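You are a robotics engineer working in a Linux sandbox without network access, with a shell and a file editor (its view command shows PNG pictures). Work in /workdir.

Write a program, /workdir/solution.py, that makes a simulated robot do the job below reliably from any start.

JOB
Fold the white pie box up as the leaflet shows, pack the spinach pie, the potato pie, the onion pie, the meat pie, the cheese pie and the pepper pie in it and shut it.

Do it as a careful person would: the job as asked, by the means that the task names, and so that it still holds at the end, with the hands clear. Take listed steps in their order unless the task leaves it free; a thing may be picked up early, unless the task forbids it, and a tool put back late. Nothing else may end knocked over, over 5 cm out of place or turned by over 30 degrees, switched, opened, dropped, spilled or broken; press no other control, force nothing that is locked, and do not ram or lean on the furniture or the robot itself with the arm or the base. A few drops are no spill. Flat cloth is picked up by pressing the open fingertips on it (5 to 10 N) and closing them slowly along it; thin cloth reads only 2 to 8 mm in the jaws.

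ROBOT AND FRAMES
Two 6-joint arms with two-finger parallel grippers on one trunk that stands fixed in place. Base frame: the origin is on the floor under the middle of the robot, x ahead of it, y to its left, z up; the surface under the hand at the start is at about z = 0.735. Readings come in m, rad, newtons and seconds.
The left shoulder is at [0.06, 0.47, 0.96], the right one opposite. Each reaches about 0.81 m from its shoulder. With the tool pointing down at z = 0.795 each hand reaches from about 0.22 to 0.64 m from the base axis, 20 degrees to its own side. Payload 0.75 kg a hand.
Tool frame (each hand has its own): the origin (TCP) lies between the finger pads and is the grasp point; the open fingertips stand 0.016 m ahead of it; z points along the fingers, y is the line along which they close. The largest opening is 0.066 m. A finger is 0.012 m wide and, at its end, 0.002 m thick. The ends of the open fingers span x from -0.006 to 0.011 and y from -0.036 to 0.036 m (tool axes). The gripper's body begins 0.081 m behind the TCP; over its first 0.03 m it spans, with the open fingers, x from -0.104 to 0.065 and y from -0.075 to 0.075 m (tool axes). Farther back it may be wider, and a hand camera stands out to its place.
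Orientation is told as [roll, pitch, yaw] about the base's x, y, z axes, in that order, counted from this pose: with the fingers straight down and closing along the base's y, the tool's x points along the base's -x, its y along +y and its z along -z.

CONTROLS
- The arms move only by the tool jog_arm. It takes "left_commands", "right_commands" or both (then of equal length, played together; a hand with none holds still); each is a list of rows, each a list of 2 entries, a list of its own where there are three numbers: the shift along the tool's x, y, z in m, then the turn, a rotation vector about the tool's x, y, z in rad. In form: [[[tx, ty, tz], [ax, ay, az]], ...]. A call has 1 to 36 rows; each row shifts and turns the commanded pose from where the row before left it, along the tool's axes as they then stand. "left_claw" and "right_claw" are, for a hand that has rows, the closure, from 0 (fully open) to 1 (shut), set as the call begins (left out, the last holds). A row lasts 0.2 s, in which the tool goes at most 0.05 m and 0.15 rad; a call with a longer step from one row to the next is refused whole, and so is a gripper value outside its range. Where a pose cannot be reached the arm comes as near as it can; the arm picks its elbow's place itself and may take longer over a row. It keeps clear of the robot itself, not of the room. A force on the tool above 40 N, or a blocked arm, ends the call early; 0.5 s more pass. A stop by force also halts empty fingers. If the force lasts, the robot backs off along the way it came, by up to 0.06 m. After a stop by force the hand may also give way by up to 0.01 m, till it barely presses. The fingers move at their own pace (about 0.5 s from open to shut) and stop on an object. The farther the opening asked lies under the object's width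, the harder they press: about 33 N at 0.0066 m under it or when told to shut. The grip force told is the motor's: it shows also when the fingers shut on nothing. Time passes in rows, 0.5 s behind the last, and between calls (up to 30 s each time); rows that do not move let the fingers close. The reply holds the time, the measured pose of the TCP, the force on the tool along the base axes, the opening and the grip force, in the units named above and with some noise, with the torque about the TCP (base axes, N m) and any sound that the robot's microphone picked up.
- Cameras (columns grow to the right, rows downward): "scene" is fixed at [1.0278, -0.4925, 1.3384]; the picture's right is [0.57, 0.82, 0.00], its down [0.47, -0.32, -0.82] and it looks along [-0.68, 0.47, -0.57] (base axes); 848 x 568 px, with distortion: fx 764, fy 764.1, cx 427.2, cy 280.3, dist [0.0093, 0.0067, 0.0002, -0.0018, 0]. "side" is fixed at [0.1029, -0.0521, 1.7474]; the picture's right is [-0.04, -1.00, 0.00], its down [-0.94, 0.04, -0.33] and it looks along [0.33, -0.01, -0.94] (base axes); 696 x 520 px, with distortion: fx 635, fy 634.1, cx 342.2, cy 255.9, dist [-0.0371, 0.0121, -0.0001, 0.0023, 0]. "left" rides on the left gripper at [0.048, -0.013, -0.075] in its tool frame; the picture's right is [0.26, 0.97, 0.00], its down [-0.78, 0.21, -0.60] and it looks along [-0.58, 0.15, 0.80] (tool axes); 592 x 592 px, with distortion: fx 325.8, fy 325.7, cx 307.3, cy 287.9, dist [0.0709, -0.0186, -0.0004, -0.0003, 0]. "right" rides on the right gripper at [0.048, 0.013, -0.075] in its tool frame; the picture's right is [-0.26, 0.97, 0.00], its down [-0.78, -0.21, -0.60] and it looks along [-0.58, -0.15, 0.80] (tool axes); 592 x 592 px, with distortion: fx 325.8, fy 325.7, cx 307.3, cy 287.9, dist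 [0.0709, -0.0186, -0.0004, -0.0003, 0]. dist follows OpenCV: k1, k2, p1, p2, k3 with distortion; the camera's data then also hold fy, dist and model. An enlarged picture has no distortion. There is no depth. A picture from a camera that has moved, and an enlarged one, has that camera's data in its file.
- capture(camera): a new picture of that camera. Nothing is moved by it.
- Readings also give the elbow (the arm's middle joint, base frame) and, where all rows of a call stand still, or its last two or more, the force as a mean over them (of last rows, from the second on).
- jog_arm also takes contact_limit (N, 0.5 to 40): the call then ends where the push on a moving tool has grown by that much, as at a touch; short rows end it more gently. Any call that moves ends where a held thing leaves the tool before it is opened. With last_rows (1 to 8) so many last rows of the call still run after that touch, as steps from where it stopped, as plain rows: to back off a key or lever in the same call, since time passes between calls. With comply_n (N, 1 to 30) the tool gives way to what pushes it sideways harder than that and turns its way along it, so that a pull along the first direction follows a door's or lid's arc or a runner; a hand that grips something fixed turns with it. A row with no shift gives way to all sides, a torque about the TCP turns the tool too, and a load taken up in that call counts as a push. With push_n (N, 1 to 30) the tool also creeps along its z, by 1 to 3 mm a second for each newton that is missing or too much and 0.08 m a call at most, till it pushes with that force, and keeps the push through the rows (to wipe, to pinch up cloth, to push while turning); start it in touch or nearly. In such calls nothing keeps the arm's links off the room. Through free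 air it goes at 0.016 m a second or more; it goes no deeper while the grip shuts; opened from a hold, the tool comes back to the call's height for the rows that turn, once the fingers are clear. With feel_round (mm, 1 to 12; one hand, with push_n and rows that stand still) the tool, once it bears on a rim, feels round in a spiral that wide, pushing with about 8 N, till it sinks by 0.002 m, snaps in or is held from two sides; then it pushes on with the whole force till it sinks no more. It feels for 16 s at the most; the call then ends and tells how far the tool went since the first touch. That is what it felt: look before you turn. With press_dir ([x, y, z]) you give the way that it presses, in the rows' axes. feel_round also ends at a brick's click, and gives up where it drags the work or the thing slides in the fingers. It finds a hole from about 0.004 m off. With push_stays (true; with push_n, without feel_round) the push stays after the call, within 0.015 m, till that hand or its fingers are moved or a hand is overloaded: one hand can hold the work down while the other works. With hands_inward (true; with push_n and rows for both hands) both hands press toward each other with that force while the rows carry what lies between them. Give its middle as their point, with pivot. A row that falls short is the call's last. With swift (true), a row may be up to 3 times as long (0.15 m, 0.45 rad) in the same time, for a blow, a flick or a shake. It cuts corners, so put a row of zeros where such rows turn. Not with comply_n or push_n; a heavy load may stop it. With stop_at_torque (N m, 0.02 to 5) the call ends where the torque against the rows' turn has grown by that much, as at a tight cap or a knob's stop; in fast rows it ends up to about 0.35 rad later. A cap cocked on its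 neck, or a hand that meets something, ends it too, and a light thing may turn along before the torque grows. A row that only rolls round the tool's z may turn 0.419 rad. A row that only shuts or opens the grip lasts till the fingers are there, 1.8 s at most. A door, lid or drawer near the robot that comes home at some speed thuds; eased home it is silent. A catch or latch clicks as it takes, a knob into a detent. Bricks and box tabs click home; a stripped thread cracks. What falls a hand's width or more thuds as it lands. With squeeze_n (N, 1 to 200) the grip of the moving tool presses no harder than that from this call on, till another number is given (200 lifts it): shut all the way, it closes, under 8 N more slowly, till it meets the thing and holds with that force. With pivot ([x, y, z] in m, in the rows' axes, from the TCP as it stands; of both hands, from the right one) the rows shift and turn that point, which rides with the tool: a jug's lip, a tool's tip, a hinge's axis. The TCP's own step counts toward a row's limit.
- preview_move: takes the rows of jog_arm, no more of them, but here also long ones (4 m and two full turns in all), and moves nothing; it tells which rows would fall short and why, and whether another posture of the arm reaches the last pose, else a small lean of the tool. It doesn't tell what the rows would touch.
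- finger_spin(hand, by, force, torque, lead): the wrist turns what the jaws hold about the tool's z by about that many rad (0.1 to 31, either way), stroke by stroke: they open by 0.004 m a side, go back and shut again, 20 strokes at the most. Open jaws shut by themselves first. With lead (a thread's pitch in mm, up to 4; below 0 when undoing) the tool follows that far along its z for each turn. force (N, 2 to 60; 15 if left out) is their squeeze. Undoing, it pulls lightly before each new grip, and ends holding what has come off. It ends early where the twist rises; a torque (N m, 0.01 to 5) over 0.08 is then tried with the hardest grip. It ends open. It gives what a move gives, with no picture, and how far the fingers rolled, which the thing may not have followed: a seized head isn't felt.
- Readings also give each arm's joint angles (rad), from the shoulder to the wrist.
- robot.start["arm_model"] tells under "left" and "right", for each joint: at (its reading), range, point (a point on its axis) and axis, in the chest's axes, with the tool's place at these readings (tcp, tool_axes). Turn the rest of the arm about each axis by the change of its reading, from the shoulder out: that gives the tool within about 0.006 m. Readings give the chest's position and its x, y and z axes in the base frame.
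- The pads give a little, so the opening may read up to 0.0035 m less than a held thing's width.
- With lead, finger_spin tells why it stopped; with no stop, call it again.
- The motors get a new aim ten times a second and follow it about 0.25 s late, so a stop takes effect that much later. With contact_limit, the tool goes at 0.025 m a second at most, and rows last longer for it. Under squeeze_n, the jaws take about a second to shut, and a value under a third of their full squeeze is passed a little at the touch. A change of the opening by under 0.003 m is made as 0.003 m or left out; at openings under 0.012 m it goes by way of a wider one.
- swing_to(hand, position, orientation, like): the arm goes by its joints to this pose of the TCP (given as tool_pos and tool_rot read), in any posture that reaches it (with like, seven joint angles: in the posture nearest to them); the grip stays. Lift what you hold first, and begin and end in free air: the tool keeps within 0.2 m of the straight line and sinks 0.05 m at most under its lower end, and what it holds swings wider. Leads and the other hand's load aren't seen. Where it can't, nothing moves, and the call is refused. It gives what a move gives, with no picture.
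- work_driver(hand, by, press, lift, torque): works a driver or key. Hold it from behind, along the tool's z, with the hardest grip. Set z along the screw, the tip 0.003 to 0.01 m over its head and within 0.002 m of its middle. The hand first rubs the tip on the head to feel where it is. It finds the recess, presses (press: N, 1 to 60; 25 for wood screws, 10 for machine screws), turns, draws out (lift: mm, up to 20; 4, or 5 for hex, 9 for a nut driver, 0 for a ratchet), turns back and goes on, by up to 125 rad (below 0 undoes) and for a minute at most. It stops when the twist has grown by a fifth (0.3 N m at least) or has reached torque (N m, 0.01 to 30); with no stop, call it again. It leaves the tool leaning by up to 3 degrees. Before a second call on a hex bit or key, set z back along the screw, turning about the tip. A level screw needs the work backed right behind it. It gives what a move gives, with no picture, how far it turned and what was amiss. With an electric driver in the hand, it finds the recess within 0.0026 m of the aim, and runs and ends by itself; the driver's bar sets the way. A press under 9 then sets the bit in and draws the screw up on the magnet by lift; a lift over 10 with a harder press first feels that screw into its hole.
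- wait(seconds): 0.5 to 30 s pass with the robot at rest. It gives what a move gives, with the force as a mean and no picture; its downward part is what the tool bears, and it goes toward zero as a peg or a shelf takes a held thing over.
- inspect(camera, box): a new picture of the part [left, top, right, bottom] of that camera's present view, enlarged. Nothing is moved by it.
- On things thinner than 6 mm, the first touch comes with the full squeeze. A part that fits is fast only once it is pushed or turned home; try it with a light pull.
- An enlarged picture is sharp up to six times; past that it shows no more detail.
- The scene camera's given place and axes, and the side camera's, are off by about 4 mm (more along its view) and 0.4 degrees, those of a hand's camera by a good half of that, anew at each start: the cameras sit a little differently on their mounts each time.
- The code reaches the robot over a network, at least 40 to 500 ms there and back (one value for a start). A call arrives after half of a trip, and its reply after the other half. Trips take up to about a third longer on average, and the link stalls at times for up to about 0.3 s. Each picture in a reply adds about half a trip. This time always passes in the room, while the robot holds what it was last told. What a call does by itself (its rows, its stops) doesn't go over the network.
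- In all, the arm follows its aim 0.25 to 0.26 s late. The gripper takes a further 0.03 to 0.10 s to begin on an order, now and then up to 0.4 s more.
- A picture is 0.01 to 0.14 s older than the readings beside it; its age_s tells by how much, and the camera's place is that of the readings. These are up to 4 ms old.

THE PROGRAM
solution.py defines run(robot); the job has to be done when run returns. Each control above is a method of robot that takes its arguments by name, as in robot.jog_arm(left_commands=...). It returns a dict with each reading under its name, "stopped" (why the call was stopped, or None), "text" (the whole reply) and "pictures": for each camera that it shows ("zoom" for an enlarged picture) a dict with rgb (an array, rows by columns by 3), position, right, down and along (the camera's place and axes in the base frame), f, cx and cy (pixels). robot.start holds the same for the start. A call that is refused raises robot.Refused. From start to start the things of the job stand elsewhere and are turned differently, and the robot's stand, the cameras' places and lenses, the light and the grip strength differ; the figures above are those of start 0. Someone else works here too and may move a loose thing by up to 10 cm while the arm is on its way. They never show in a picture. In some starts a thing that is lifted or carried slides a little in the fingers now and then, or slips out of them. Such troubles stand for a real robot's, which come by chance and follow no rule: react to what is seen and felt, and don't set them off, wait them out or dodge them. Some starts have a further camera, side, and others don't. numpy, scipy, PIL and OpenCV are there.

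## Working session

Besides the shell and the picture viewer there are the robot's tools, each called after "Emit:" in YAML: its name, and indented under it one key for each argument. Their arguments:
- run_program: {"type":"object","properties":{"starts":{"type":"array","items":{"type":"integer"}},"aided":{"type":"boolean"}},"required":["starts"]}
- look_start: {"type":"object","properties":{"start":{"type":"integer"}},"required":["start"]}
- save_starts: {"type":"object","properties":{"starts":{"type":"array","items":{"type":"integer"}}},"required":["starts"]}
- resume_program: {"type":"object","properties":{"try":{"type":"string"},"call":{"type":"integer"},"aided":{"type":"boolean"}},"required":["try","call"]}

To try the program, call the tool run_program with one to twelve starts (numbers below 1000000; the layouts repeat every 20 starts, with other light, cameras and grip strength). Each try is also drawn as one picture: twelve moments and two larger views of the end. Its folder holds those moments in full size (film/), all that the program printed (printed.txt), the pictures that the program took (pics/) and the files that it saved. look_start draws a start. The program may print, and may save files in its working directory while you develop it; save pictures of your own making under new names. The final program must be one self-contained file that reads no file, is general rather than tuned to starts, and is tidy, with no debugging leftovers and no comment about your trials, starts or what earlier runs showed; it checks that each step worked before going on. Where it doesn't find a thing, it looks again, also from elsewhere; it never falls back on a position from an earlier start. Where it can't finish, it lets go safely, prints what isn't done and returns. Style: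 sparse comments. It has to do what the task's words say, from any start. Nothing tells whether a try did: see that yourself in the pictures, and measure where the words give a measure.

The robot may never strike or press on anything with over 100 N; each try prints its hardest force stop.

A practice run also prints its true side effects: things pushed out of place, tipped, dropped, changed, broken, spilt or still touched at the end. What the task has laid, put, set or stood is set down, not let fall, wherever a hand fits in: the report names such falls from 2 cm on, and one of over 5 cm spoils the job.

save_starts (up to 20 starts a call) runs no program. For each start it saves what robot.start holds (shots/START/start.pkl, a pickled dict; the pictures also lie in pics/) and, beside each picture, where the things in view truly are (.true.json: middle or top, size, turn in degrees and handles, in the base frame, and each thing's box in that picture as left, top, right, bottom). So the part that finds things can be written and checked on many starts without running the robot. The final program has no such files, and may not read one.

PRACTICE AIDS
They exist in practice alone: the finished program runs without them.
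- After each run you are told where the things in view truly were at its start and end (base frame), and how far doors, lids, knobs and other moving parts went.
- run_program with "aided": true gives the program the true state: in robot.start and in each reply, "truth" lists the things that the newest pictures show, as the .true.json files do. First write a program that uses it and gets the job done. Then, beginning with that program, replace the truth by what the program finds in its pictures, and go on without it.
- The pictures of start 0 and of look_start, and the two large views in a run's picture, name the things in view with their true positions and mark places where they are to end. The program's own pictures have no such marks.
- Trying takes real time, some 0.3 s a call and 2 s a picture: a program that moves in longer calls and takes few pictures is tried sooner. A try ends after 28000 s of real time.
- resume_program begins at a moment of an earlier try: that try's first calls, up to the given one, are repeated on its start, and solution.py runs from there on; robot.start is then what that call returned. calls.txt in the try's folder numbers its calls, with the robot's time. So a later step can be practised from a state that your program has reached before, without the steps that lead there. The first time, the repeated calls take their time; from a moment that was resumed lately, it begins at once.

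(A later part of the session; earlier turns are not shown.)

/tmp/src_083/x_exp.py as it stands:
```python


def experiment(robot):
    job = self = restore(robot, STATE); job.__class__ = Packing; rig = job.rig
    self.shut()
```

```bash
cd /workdir && wc -l src/*.py && cat src/i_pack.py && cat build.sh final.sh && cat /tmp/exph.py
```

```text
   120 src/a_core.py
   154 src/b_box.py
   127 src/c_see.py
   216 src/c_track.py
   101 src/c_vpie.py
   243 src/d_arm.py
    63 src/e_cal.py
   270 src/f_job.py
   251 src/g_fold.py
   168 src/h_lid.py
   221 src/i_pack.py
   160 src/x_dev.py
    20 src/x_exp.py
  2114 total


# The pies' places (u, v) in the box, the farthest first so that no pie is carried over another.
PLACES = np.array([(-35, 56), (35, 56), (-35, 0), (35, 1), (35, -52), (-35, -54)]) / 1000
PIE_GRIP = np.array([0.0031, 0.0, TIP - 0.005])
# The opening to which the fingers close on a pie with so many corners; its own give then bounds their force.
PIE_NIP = {3: 0.0415, 4: 0.038}
# How high a pie is carried, and the v at which it is just before and just behind the front wall.
OVER_PIES, OVER_WALL, OUTSIDE, INSIDE = 0.036, 0.055, -0.138, -0.053
# Where the right hand looks for pies.
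SWEEP = ((0.46, -0.28), (0.35, -0.28), (0.57, -0.28), (0.4, -0.15), (0.28, -0.25))


def pie_pose(place, foot, heading, lean):
    """The tool pose round a pie, the fingertips just over its foot."""
    R = aim(heading, lean)
    T = pose(np.r_[place, foot] - R @ PIE_GRIP, R)
    return up(T, foot + 0.0015 - apply(T, lowest_point(R, 0.05))[2])


def grip_offset(pie, heading):
    """From a pie's middle to the middle between the jaws, along the line on which they close."""
    across = rotv(EZ * np.radians(heading))[:2, 1]
    return (pie_reach(pie.corners, pie.yaw, across) - pie_reach(pie.corners, pie.yaw, -across)) / 2 * across


class Packing(Closing):
    """The pies, and the order of the whole job."""

    def __init__(self, robot):
        super().__init__(robot)
        self.filled, self.misses = set(), []

    def in_box(self, place):
        return apply(inv(self.box), np.r_[place, PIE_FOOT])[:2]

    def slot_of(self, pie):
        """The number of the place in the box at which a pie lies, or None."""
        distances = np.linalg.norm((PLACES - self.in_box(pie.place)) * [0.6, 1], axis=1)
        return distances.argmin() if distances.min() < 0.012 else None

    def slot_pose(self, slot, lean):
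        return pie_pose(apply(self.box, np.r_[PLACES[slot], 0])[:2], TABLE + CARD + 0.001, self.state['yaw'] + 90, lean)

    def counter(self):
        return Counter(self.rig.picture('right'), self.right.camera)

    def look_for_pies(self, place):
        """The pies round a place outside the box; those that could not be picked up before count for less."""
        arm, R = self.right, aim(80 if place[0] > 0.33 else 40, 6)
        spot = apply(arm.mount, unit([0, -0.36, 1]) * 0.28)
        self.rig.swing({arm: pose(np.r_[place, PIE_FOOT] - R @ spot, R)}, claws={arm: 0})
        pies = [pie for pie in self.counter().pies(place, 0.2, 0.42) if (np.abs(self.in_box(pie.place)) > 0.1).any()]
        return [pie._replace(score=pie.score * 0.6 ** sum(np.linalg.norm(pie.place - miss) < 0.02 for miss in self.misses))
                for pie in pies]

    def pies_in_box(self):
        self.overlook(self.right, 0, {'back': 6})
        pies = [pie for pie in self.counter().pies(self.box[:2, 3], 0.11, 0.38) if (np.abs(self.in_box(pie.place)) < 0.085).all()]
        log_pies(self, 'in box', pies)  # dev
        return pies

    def loose_pies(self, count, last):
        """Looks for so many pies outside the box, first where they were last seen."""
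        pies = []
        for place in ([np.mean([pie.place for pie in last], 0)] if last else []) + list(SWEEP):
            with suppress(Trouble):
                pies = distinct(pies + self.look_for_pies(place))
            if sum(pie.score > 0.65 for pie in pies) >= count:
                break
        log_pies(self, 'loose', pies)  # dev
        return pies[:count]

    def pie_grasp(self, pie, slot):
        """The heading and lean with which the right hand reaches both a pie and its place, and has room for its fingers."""
        arm, options = self.right, []

        def strain(T):
            q, miss = arm.solve(T, np.array([0.5, 0.8, 1.3, 0.0, 0.9, 0.0]))
            return 1e4 * miss + 200 * max(0, q[1] - 1.05) + 100 * max(0, 0.45 - q[4]) + 4 * abs(q[5] + 0.8)
        leans = {lean: strain(self.slot_pose(slot, lean)) + lean for lean in (8, 14, 20, 26)}
        for turn in range(0, 360, 60 if pie.corners == 3 else 90):
            heading = (pie.yaw + turn + 180) % 360 - 180
            if -60 < heading < 150:
                middle = pie.place + grip_offset(pie, heading)
                spots = np.array(list(product(np.arange(-8, 9, 2), np.r_[-44:-31:2, 32:45:2]))) / 1000
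                spots = middle + spots @ rotv(EZ * np.radians(heading))[:2, :2].T
                walls = np.mean([0.085 < np.abs(self.in_box(spot)).max() < 0.105 for spot in spots[::5]])
                crowding = 250 * (pie.counter.clutter(spots[None]) + walls)
                options += [(cost + crowding + strain(pie_pose(middle, pie.foot, heading, lean)), heading, lean) for lean, cost in leans.items()]
        return min(options)[1:]

    def pick(self, pie, slot, tries=3):
        """Grips a pie, following it if it has been moved; gives the tool's lean."""
        rig, arm = self.rig, self.right
        heading, lean = self.pie_grasp(pie, slot)

        def target():
            return pie_pose(pie.place + grip_offset(pie, heading), pie.foot, heading, lean)
        rig.swing({arm: back(target(), 0.075)}, claws={arm: 0})
        for standoff in (0.075, 0.04):
            rig.go(arm, back(target(), standoff), step=0.015)
            seen = self.counter().fit(pie.place)
            log_pies(self, f'close {heading:.0f} {lean}', [seen])  # dev
            need(tries and seen.score > 0.4, 'a pie is not where it was')
            if seen.corners != pie.corners or np.linalg.norm(seen.place - pie.place) > 0.011:
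                return self.pick(seen, slot, tries - 1)
            step = 60 if pie.corners == 3 else 90
            heading, pie = heading + (seen.yaw - heading + step / 2) % step - step / 2, seen
        T = target()
        rig.go(arm, back(T, 0.025), T, step=0.01)
        rig.settle(arm, T)
        rig.grip(arm, claw_for(PIE_NIP[pie.corners]), squeeze_n=3, rows=14)
        for _ in range(4):
            if arm.opening < PIE_NIP[pie.corners] + 0.005:
                break
            rig.go(arm, up(arm.goal, 0.0015), free=False, rest=3)
        log('gripped', arm.opening, arm.squeeze, (arm.at[:3, 3] - T[:3, 3]) * 1000)  # dev
        need(arm.squeeze > SLACK + 0.2 and arm.opening < 0.052, 'the right hand got no hold of a pie')
        arm.load = 'pie'
        return lean

    def set_down(self, goal):
        rig, arm = self.rig, self.right
        rig.go(arm, up(goal, 0.015), step=0.015, rest=0)
        rig.go(arm, goal, step=0.005)
        peek(self, f'down {arm.opening}', (0, 0, 0), 0.13)  # dev
        arm.load = None
        rig.grip(arm, claw_for(arm.opening + 0.017), squeeze_n=200)
        rig.go(arm, up(goal, 0.03), up(goal, 0.07), step=0.015)

    def pack(self, pie, slot):
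        rig, arm = self.rig, self.right
        lean = self.pick(pie, slot)
        start, (u, v) = arm.goal, self.in_box(pie.place)

        def over(v, height):
            return up(pose(self.box[:3, 1] * (v - PLACES[slot, 1])) @ self.slot_pose(slot, lean), height)
        try:
            rig.go(arm, up(start, 0.015), step=0.008, rest=0, free=False)
            if v < OUTSIDE:
                rig.go(arm, up(start, OVER_PIES), over(OUTSIDE, OVER_PIES), step=0.02)
                self.look(arm)
                way = [over(OUTSIDE, OVER_WALL), over(INSIDE, OVER_WALL), over(INSIDE, OVER_PIES)]
            else:
                way = [up(start, OVER_PIES if max(abs(u), abs(v)) < 0.09 else OVER_WALL)]
            goal = self.slot_pose(slot, lean)
            rig.go(arm, *way, up(goal, way[-1][2, 3] - goal[2, 3]), step=0.02, rest=0)
        except Trouble:
            if arm.load:
                rig.go(arm, up(start, max(arm.goal[2, 3] - start[2, 3], OVER_PIES)), step=0.02, rest=0)
                self.set_down(start)
            raise
        self.set_down(goal)

    def pack_pies(self):
        """Packs the pies in their order; one that lies in the box where it was not set down is set down anew."""
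        loose, tidied = [], 0
        for _ in range(16):
            inside = self.pies_in_box()
            strays = [pie for pie in inside if self.slot_of(pie) not in self.filled and tidied < 4]
            if len(inside) >= len(PIES) and not strays:
                return
            self.fetch(self.right, **PACKING)
            if strays:
                pie, tidied = strays[0], tidied + 1
            else:
                loose = self.loose_pies(len(PIES) - len(inside), loose)
                need(loose, 'a pie was not found')
                pie = loose.pop(np.argmin([list(PIES).index(pie.name) for pie in loose]))
            others = np.array([self.in_box(other.place) for other in inside if other is not pie] + [[1, 1]])
            slot = int(np.argmax([min(np.abs((others - place) / [0.06, 0.048]).max(1).min(), 0.9) for place in PLACES]))
            try:
                self.pack(pie, slot)
                self.filled.add(slot)
            except Trouble as trouble:
                log('TROUBLE', trouble)  # dev
                self.misses.append(pie.place)
                self.right.load = None
                self.rig.grip(self.right, 0, squeeze_n=200)
                self.lift(self.right)
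        raise Trouble('a pie could not be packed')

    def stages(self):
        """What is to be done in turn, and the folds that are in doubt after a failed attempt."""
        return (('measuring the flat box', self.calibrate, None),
                ('folding the sides up', self.raise_sides, SIDES),
                ('folding the back ears in', self.fold_heels, SIDES + HEELS),
                ('folding the front ears in', self.fold_ears, SIDES + EARS),
                ('rolling the front', self.close_front, [WALL, 'front', 'top', 'inner']),
                ('folding the flaps of the lid', self.fold_flaps, list(FLAPS)),
                ('raising the back and the lid', self.raise_lid, ['back']),
                ('packing the pies', self.pack_pies, ['back']),
                ('shutting the lid', self.shut, ['back', 'lid']))

    def achieve(self, act, doubtful):
        """Tries a stage up to four times; gives None, or what kept it from working."""
        for attempt in range(4):
            try:
                if attempt and doubtful:
                    self.overlook(self.left, 40, dict.fromkeys(doubtful, 35))
                    self.park(self.left)
                return act()
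            except Trouble as trouble:
                log('TROUBLE', trouble)  # dev
                reason = str(trouble)
                self.stand_clear()
        return reason


def run(robot):
    job = Packing(robot)
    stages = job.stages()
    for number, (_, act, doubtful) in enumerate(stages):
        reason = job.achieve(act, doubtful)
        if reason:
            print(f'Stopped, as {reason}. Not done: {", ".join(name for name, _, _ in stages[number:])}.')
            return
    with suppress(Trouble):
        job.park(job.left, job.right)
    print('The box is folded, packed and shut.')
#!/bin/bash
# build.sh [checkpoint.pkl]
cd /workdir; cat src/[a-w]_*.py src/x_dev.py > solution.py
if [ -n "$1" ]; then echo "STATE='$(base64 -w0 $1)'" >> solution.py; python3 -c "import pickle;print('call',pickle.load(open('$1','rb'))[0])"; fi
cat ${2:-src/x_exp.py} >> solution.py; python3 -m py_compile solution.py
#!/bin/bash
cd /workdir; cat src/[a-w]_*.py | grep -v '# dev$' > solution.py; python3 -m py_compile solution.py; wc solution.py


def experiment(robot):
    job = Packing(Counted(robot))
    rig, arm = job.rig, job.right
    job.calibrate()
    job.park(job.left)
    job.state['y'] += 0.1
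    job.state['yaw'] = 0
    pies = sorted(job.loose_pies(6, []), key=lambda p: p.place[0])
    x0 = min(p.place[0] for p in pies) - 0.09
    spots = [np.array([x0, -0.235]), np.array([x0 - 0.005, -0.31])]
    def carry(pie, to, dz):
        try:
            job.pick(pie, 3)
            start = arm.goal
            goal = pose(np.r_[to - pie.place, dz]) @ start
            rig.go(arm, up(start, 0.015), step=0.008, rest=0, free=False)
            rig.go(arm, up(start, 0.036), up(goal, 0.036), step=0.02)
            log('  ', pie.name, arm.opening, arm.squeeze)
            job.set_down(goal)
        except Trouble as t:
            log('TROUBLE', t)
            arm.load = None
            rig.grip(arm, 0, squeeze_n=200)
            job.lift(arm)
    near = sorted(pies[:2], key=lambda p: -p.place[1])
    for pie, to in zip(near, spots):
        carry(pie, to, -0.004)
    again = job.loose_pies(6, pies)
    for old, to in zip(near, spots):
        pie = min(again, key=lambda p: np.linalg.norm(p.place - to))
        log('from wood', pie.name, pie.foot)
        carry(pie, old.place, PIE_FOOT - pie.foot)
    for pie in job.loose_pies(6, pies):
        if pie.corners == 3:
            carry(pie, pie.place, 0)
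    print('DONE')
```

```bash
cd /workdir && cat src/d_arm.py
```

```text
STIFFNESS = np.array([140.0, 265.0, 260.0, 55.0, 80.0, 10.0])
# The fingers are empty below this opening on card, and below this force on a pie.
THINNEST, SLACK = 0.0008, 0.5
# By how much a joint trails its aim: a bias, its friction, and the growth of both with the hand's reach.
LAG = np.array([[0, 2.3, 0, 0], [-8, 20, -48, 26], [0, 6.7, 0, 0], [0, 3, 0, 0], [0, 3.8, 0, 0], [0, 3, 0, 0]]) / 1000
LAG_SPREAD = np.array([[1.5, 0.6, 0, 0], [5, 1.5, 20, 4], [4, 0.7, 15, 0], [8, 0.5, 0, 0], [4, 0.6, 0, 0], [8, 0.5, 0, 0]]) / 1000


class Trouble(Exception):
    pass


def need(condition, otherwise):
    if not condition:
        raise Trouble(otherwise)


def claw_for(opening):
    return float(np.clip(1 - opening / 0.066, 0, 1))


class Arm:
    """One arm: its command, what it reads, where it truly is, and the friction by which it trails."""

    def __init__(self, name, start):
        self.name = name
        self.chain = Chain(start['arm_model'][name], np.array(start['chest position']))
        self.offset, self.base, self.hand = np.zeros(6), np.eye(4), np.eye(4)
        self.lag, self.lag_cov = LAG.copy(), np.array([np.diag(s) ** 2 for s in LAG_SPREAD])
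        self.heading, self.load = np.zeros(6), None
        self.take(start)
        self.cmd, self.q_cmd, self.q_goal = self.read.copy(), self.q.copy(), self.q.copy()
        self.mount = inv(self.read) @ View(start['pictures'][name]).T

    def take(self, reply):
        self.read = pose(reply[self.name + '_tool_pos'],
                         Rot.from_euler('xyz', reply[self.name + '_tool_rot']).as_matrix() @ DOWN)
        self.angles = np.array(reply[self.name + '_joint angles'])[self.chain.keep]
        self.q = self.chain.ik(self.read, self.angles)[0]
        self.opening, self.squeeze = reply[self.name + '_opening'], reply[self.name + '_grip_force']

    def commanded(self, T, q, stopped):
        """Notes the command that a call has left standing."""
        self.cmd, self.q_cmd = (self.read.copy(), self.q.copy()) if stopped else (T, q)

    def true(self, q):
        return self.base @ self.chain.fk(q + self.offset) @ self.hand

    @property
    def at(self):
        return self.true(self.q)

    @property
    def goal(self):
        return self.true(self.q_goal)

    @property
    def camera(self):
        return self.at @ self.mount

    def set_errors(self, x):
        self.offset, self.base, self.hand = x[:6], pose(x[6:9], rotv(x[9:12])), pose(x[12:15], rotv(x[15:18]))

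    def solve(self, T, q):
        q, miss = self.chain.ik(inv(self.base) @ T @ inv(self.hand), q + self.offset)
        return q - self.offset, miss

    def posture(self, T):
        """Joint angles for a pose with the elbow up and the wrist bent down; None if there are none."""
        for twist, roll in product((0.0, 1.4, -1.4), (0.0, 2.0, -2.0)):
            q, miss = self.solve(T, np.array([0.7, 0.6, 1.4, twist, 1.0, roll]))
            if miss < 0.001 and q[4] > 0:
                return q
        return None

    def joints(self, path):
        """Joint angles along a path of true poses."""
        out, q = [], self.q_goal
        for T in path:
            q, miss = self.solve(T, q)
            need(miss < 0.004, f'the {self.name} hand cannot reach {T[:3, 3].round(3).tolist()}')
            out.append(q)
        return out

    def aims(self, qs, forces):
        """Joint aims that lead each moving joint by its friction, and by the force that the fingertips are to give."""
        out = []
        for q, force in zip(qs, forces):
            self.heading = np.clip(self.heading + (q - self.q_goal) / 0.001, -1, 1)
            self.q_goal = q
            T, J = self.chain.jac(q)
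            give = J.T @ np.r_[force, np.cross(T[:3, 2] * TIP, force)] / STIFFNESS
            if force[2] < -1:
                self.heading[1:3] = np.sign(give[1:3])
            out.append(q + (self.lag * self.lag_terms(J)).sum(1) + give)
        return out

    def lag_terms(self, J):
        reach = -J[2, 1] - 0.48
        return np.c_[np.ones(6), self.heading, np.full(6, reach), self.heading * reach]

    def learn(self, moved):
        """Updates the friction estimate after a move through free air."""
        for j, h in enumerate(self.lag_terms(self.chain.jac(self.q)[1])):
            P = self.lag_cov[j] + np.diag([LAG_SPREAD[j, 0] * 0.35, 0, 0, 0]) ** 2
            noise = 0.002 if abs(moved[j]) > 0.003 else 0.002 + self.lag[j, 1]
            gain = P @ h / (h @ P @ h + noise ** 2)
            self.lag[j] += gain * np.clip(self.q_cmd[j] - self.q[j] - h @ self.lag[j], -0.03, 0.03)
            self.lag_cov[j] = P - np.outer(gain, h @ P)


def padded(items, count):
    return items + [items[-1]] * (count - len(items))


class Rig:
    """Both arms, moved in true poses."""

    def __init__(self, robot):
        self.robot = robot
        self.left, self.right = Arm('left', robot.start), Arm('right', robot.start)
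        self.arms = (self.left, self.right)
        self.reply, self.clicks = robot.start, 0

    def take(self, reply):
        self.reply = reply
        self.clicks += reply['text'].count('click')
        for arm in self.arms:
            if arm.name + '_tool_pos' in reply:
                arm.take(reply)

    def play(self, joints, claws=None, forces=None, free=True, rest=1, **options):
        """Plays lists of joint angles, one a row, for one arm or both."""
        count = max(len(qs) for qs in joints.values()) + rest
        aims, before = {}, {arm: arm.q for arm in joints}
        for arm, qs in joints.items():
            push = list(np.reshape((forces or {}).get(arm, np.zeros(3)), (-1, 3)))
            aims[arm] = arm.aims(padded(qs, count), padded(push, count))
        options.update({arm.name + '_claw': float(c) for arm, c in (claws or {}).items()})
        waiting = [{arm: aims[arm][i] for arm in joints} for i in range(count)]
        for _ in range(20):
            waiting, options = self.send(waiting, options), {}
            if not waiting:
                break
        if free and not forces:
            for arm in joints:
                arm.learn(arm.q - before[arm])

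    def send(self, waiting, options):
        """Sends one call's worth of joint aims and gives back those that are still to be played."""
        last, steps = {arm: arm.q_cmd for arm in waiting[0]}, []
        for aim_ in waiting:
            jumps = [inv(arm.chain.fk(last[arm])) @ arm.chain.fk(q) for arm, q in aim_.items()]
            parts = max(len(line(np.eye(4), D, 0.043, 0.13)) for D in jumps)
            steps += [{arm: last[arm] + (q - last[arm]) * (k + 1) / parts for arm, q in aim_.items()} for k in range(parts)]
            last = aim_
        rows, poses = {}, {}
        for arm in last:
            poses[arm] = [arm.cmd] + [arm.chain.fk(step[arm]) for step in steps[:36]]
            moves = [inv(A) @ B for A, B in zip(poses[arm], poses[arm][1:])]
            rows[arm.name + '_commands'] = [[D[:3, 3].tolist(), logr(D[:3, :3]).tolist()] for D in moves]
        try:
            self.take(self.robot.jog_arm(**rows, **options))
        except self.robot.Refused as refusal:
            self.halt(last, Trouble(f'a move was refused: {refusal}'))
        stopped = str(self.reply['stopped'] or '')
        log_stop(self.reply)  # dev
        for arm in last:
            arm.commanded(poses[arm][-1], steps[:36][-1][arm], stopped)
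        for arm in self.arms:
            if arm.load == 'card' and arm.opening < THINNEST or arm.load == 'pie' and arm.squeeze < SLACK:
                lost, arm.load = arm.load, None
                self.halt(last, Trouble(f'the {lost} slipped out of the {arm.name} hand'))
        if not stopped:
            return steps[36:]
        if 'left the tool' not in stopped:
            self.halt(last, Trouble('a hand ran into something'))
        row = re.search(r'row (\d+)', stopped)
        return steps[min(int(row.group(1)) if row else 1, len(steps)) - 1:]

    def halt(self, arms, trouble):
        for arm in arms:
            arm.q_goal = arm.q.copy()
        raise trouble

    def follow(self, paths, **options):
        return self.play({arm: arm.joints(path) for arm, path in paths.items()}, **options)

    def go(self, arm, *stops, step=0.03, claw=None, force=None, **options):
        """Moves one hand in straight lines through the given poses."""
        path, T = [], arm.goal
        for stop in stops:
            path += line(T, stop, step, min(0.12, step * 8))
            T = stop
        return self.follow({arm: path}, claws=None if claw is None else {arm: claw},
                           forces=None if force is None else {arm: force}, **options)

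    def swing(self, goals, claws=None, rest=1):
        """Moves hands to poses by their joints; for free air."""
        ends = {arm: arm.posture(T) for arm, T in goals.items()}
        for arm, q in ends.items():
            need(q is not None, f'the {arm.name} hand cannot reach {goals[arm][:3, 3].round(3).tolist()}')
        n = max(int(np.max(np.abs(q - arm.q_goal) / [0.06, 0.06, 0.08, 0.12, 0.12, 0.12])) + 1 for arm, q in ends.items())
        return self.play({arm: list(np.linspace(arm.q_goal, q, n + 1)[1:]) for arm, q in ends.items()}, claws, rest=rest)

    def bend_elbow(self, arm):
        """Bends a straight elbow, which rows could bend either way. The shoulder turns along, or friction would read as a blow."""
        for _ in range(3):
            bend = min(0.55 - arm.angles[2], (arm.read[2, 3] - 0.8) / 0.48)
            if bend > 0.06:
                q = arm.angles + np.array([0, 0.25, 1, 0, -1.25, 0]) * bend
                T = arm.chain.fk(q)
                with suppress(self.robot.Refused):
                    self.take(self.robot.swing_to(hand=arm.name, position=T[:3, 3].tolist(), like=np.insert(q, 2, 0).tolist(),
                                                  orientation=Rot.from_matrix(T[:3, :3] @ DOWN).as_euler('xyz').tolist()))
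                    log_stop(self.reply)  # dev
                    arm.commanded(T, q, self.reply['stopped'])
                    arm.q_goal = arm.q_cmd.copy()

    def settle(self, arm, T, within=0.0012, tries=3):
        for _ in range(tries):
            if apart(arm.at, T) < within:
                break
            arm.q_goal = arm.q.copy()
            self.go(arm, T, step=0.01)

    def grip(self, arm, claw, rows=3, **options):
        return self.play({arm: [arm.q_goal] * rows}, claws={arm: claw}, free=False, rest=0, **options)

    def shut(self, arm, **options):
        """Shuts the fingers and waits till they stand; gives their opening."""
        for _ in range(6):
            before = arm.opening
            self.grip(arm, 1, **options)
            if abs(arm.opening - before) < 0.0007:
                break
        return arm.opening

    def picture(self, name):
        self.take(self.robot.capture(camera=name))
        return View(self.reply['pictures'][name])
```

```bash
cd /workdir; cat src/x_dev.py | head -170; cat src/x_exp.py
```

```text
import pickle, base64, time, io, traceback
from PIL import Image
LOG = open('log.txt', 'w')
np.set_printoptions(suppress=True, precision=2, linewidth=200)
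PEEK = False


def log(*a):
    print(*a, file=LOG, flush=True)


class Counted:
    def __init__(self, robot, n=0):
        self.robot, self.n, self.start, self.Refused, self.truth, self.t = robot, n, robot.start, robot.Refused, {}, 0

    def __getattr__(self, name):
        def call(**kw):
            r = getattr(self.robot, name)(**kw)
            self.n += 1
            self.t = r.get('t', self.t)
            for t in r.get('truth') or []:
                self.truth[t['name'].replace('white pie box', '').strip()] = dict(t, n=self.n)
            heard = [l for l in r['text'].splitlines() if any(w in l.lower() for w in ('sound', 'hear', 'click', 'thud', 'crack'))]
            if heard:
                log('#', self.n, heard)
            return r
        return call


OWN = ('Job', 'Folding', 'Closing', 'Packing', 'Rig', 'Arm', 'Chain', 'View')


def checkpoint(job, name):
    robot, job.rig.robot = job.rig.robot, None
    reply, job.rig.reply = job.rig.reply, None
    for v in job.fixed.values():
        v.rgb = None

    class P(pickle.Pickler):
        def persistent_id(self, o):
            return o.__name__ if isinstance(o, type) and globals().get(o.__name__) is o and o.__name__ in OWN else None
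    f = io.BytesIO()
    P(f, 2).dump(job)
    pickle.dump((robot.n, f.getvalue()), open(f'ck_{name}.pkl', 'wb'))
    job.rig.robot, job.rig.reply = robot, reply
    log('CHECKPOINT', name, robot.n, 't', round(robot.t))


def restore(robot, text):
    class U(pickle.Unpickler):
        def persistent_load(self, name):
            return globals()[name]
    n, blob = pickle.loads(base64.b64decode(text))
    job = U(io.BytesIO(blob)).load()
    job.rig.robot, job.rig.reply = Counted(robot, n), robot.start
    return job


NAMES = {'front wall': 'front', 'wall top': 'top', 'inner wall': 'inner', 'back wall': 'back', 'lid': 'lid', 'lid flap': 'lip'}
for _s, _n in ((-1, 'left'), (1, 'right')):
    NAMES.update({_n + ' side': ('side', _s), _n + ' front ear': ('ear', _s), _n + ' back ear': ('heel', _s), _n + ' lid wing': ('wing', _s)})


def short(state, least=1.5):
    out = []
    for k, v in state.items():
        v = v * (1000 if k in ('x', 'y', 'rise') else 1)
        if abs(v) > least or k in ('x', 'y', 'yaw'):
            out.append(f"{k if isinstance(k, str) else k[0] + '-+'[k[1] > 0]}={v:.0f}")
    return ' '.join(out)


def truestate(job, truth=None, n=None):
    if truth is None:
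        truth, n = job.rig.robot.truth, job.rig.robot.n
    if '' not in truth or truth['']['n'] < n - 6:
        return {}
    t = truth['']
    state = {NAMES[k]: v['now'] for k, v in truth.items() if k in NAMES and v['n'] >= n - 4}
    base = {**job.state, **state}
    parts = [(NAMES[k], np.array(v['pivot'])) for k, v in truth.items() if k in NAMES and v['n'] >= t['n'] - 3 and
             (NAMES[k] in ('front', 'top', 'inner', 'back', 'lid', 'lip') or NAMES[k][0] == 'side')]
    keys = ('x', 'y', 'yaw', 'roll', 'pitch')

    def misfit(x):
        F = placed({**base, **dict(zip(keys, x)), 'rise': x[5]})
        R = F['floor'][:3, :3]
        return np.r_[np.concatenate([F['floor'][:3, 3] - t['centre']] + [apply(F[k], PANELS[k][1][0]) - p for k, p in parts]) * 1000,
                     (x[2] - t['yaw']) * (t['tilt'] < 30), (np.degrees(np.arccos(min(1, R[2, 2]))) - t['tilt']) * (t['tilt'] > 0), np.array(x[3:5]) * (3 if t['tilt'] == 0 else 0.001)]
    x = least_squares(misfit, [*t['centre'][:2], t['yaw'], base.get('roll', 0) + .01, base.get('pitch', 0) + .01, 0], x_scale=[.001, .001, 1, 1, 1, .001], max_nfev=12).x
    state = {**dict(zip(keys, x)), 'rise': x[5] if x[5] > 0.0015 else 0, **state}
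    if t['tilt'] == 0:
        state.update(roll=0, pitch=0)
    return state


def peek(job, tag, centre=(0, 0, 0), span=0.2, cam='side'):
    """Enlarged picture round a point of the box, and the true angles."""
    r = job.rig.robot
    if not PEEK:
        return log('@', r.n, tag)
    cam = cam if cam in job.fixed else 'scene'
    v = job.fixed[cam]
    Q = apply(inv(v.T), apply(job.box, np.array(centre) / 1000))
    c, w = v.pixels(Q), v.f[0] * span / Q[2]
    box = [int(max(0, c[0] - w)), int(max(0, c[1] - w * .75)), int(min(v.size[0], c[0] + w)), int(min(v.size[1], c[1] + w * .75))]
    try:
        im = r.inspect(camera=cam, box=box)['pictures']['zoom']['rgb'].copy()
    except r.Refused:
        return log('@', r.n, tag, 'no picture')
    cv2.putText(im, f'{r.n} {tag}', (5, 22), 0, 0.7, (0, 255, 0), 2)
    Image.fromarray(im).save(f'peek_{r.n:04d}.jpg', quality=88)
    log('@', r.n, tag, '|', short(truestate(job)))


def where(job, arm, point=FINGER):
    return (apply(inv(job.box) @ arm.at, point) * 1000).round().astype(int)


def log_stop(reply):
    if reply['stopped']:
        log('STOPPED', reply['stopped'][:200])


def packed_view(v, camera):
    return dict(png=cv2.imencode('.png', v.rgb)[1], f=v.f, c=v.c, dist=v.dist, T=v.T, camera=camera)


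def log_look(job, arm, sights, state, spread, match):
    r = job.rig.robot
    true = truestate(job)
    count, share = match.count, match.share
    log('look', r.n, arm.name[0], f'{count:.0f} {share:.2f}', 'CHG', short({k: match.state[k] - state[k] for k in spread}, 3.5),
        *(('ERR', short({k: match.state[k] - true[k] for k in spread if k in true}, 3.5)) if true else ('NOW', short(match.state))))
    pickle.dump(dict(views=[dict(packed_view(s.view, s.camera), slack=s.slack[[0, 3]]) for s in sights], arm=arm.name, n=r.n, state=dict(state), spread=spread,
                     got=match.state, share=share, true=true, held=bool(job.held)), open(f'rec_{r.n:04d}.pkl', 'wb'))


def log_pies(job, tag, pies):
    r, out = job.rig.robot, []
    true = {k[:-4]: t for k, t in r.truth.items() if k.endswith(' pie') and t['n'] >= r.n - 6}
    for pie in pies:
        text = f'{pie.name[:3]}({pie.score:.2f} ' + ('%.0f,%.0f' % tuple(job.in_box(pie.place) * 1000) if tag == 'in box' else '%.0f,%.0f' % tuple(pie.place * 1000))
        if true:
            name = min(true, key=lambda k: np.linalg.norm(true[k]['centre'][:2] - pie.place))
            text += ' e%.0f,%.0f' % tuple((pie.place - true[name]['centre'][:2]) * 1000) + ('' if name == pie.name else ' IS ' + name) + (f' tilt{true[name]["tilt"]}' if true[name]['tilt'] > 5 else '')
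        out.append(text + ')')
    log('pies', r.n, tag, *out)
    for k, counter in enumerate({id(p.counter): p.counter for p in pies}.values()):
        pickle.dump(dict(view=packed_view(counter.view, counter.camera), true=true, tag=tag, state=dict(job.state)), open(f'pie_{r.n:04d}_{k}.pkl', 'wb'))


def run(robot):
    try:
        experiment(robot)
    except Exception:
        log(traceback.format_exc())
        print('EXC')


def experiment(robot):
    if 'STATE' in globals():
        job = restore(robot, STATE)
    else:
        job = Packing(Counted(robot))
        job.done = 0
    stages = job.stages()
    for k in range(job.done, min(len(stages), globals().get('UNTIL', 99))):
        name, act, doubtful = stages[k]
        log('STAGE', k, name)
        reason = job.achieve(act, doubtful)
        if reason:
            return print('STOP', k, reason)
        job.done = k + 1
        log('STATE', short(job.state))
        checkpoint(job, f'{k + 1}')
    job.park(job.left, job.right)
    print('DONE')
```

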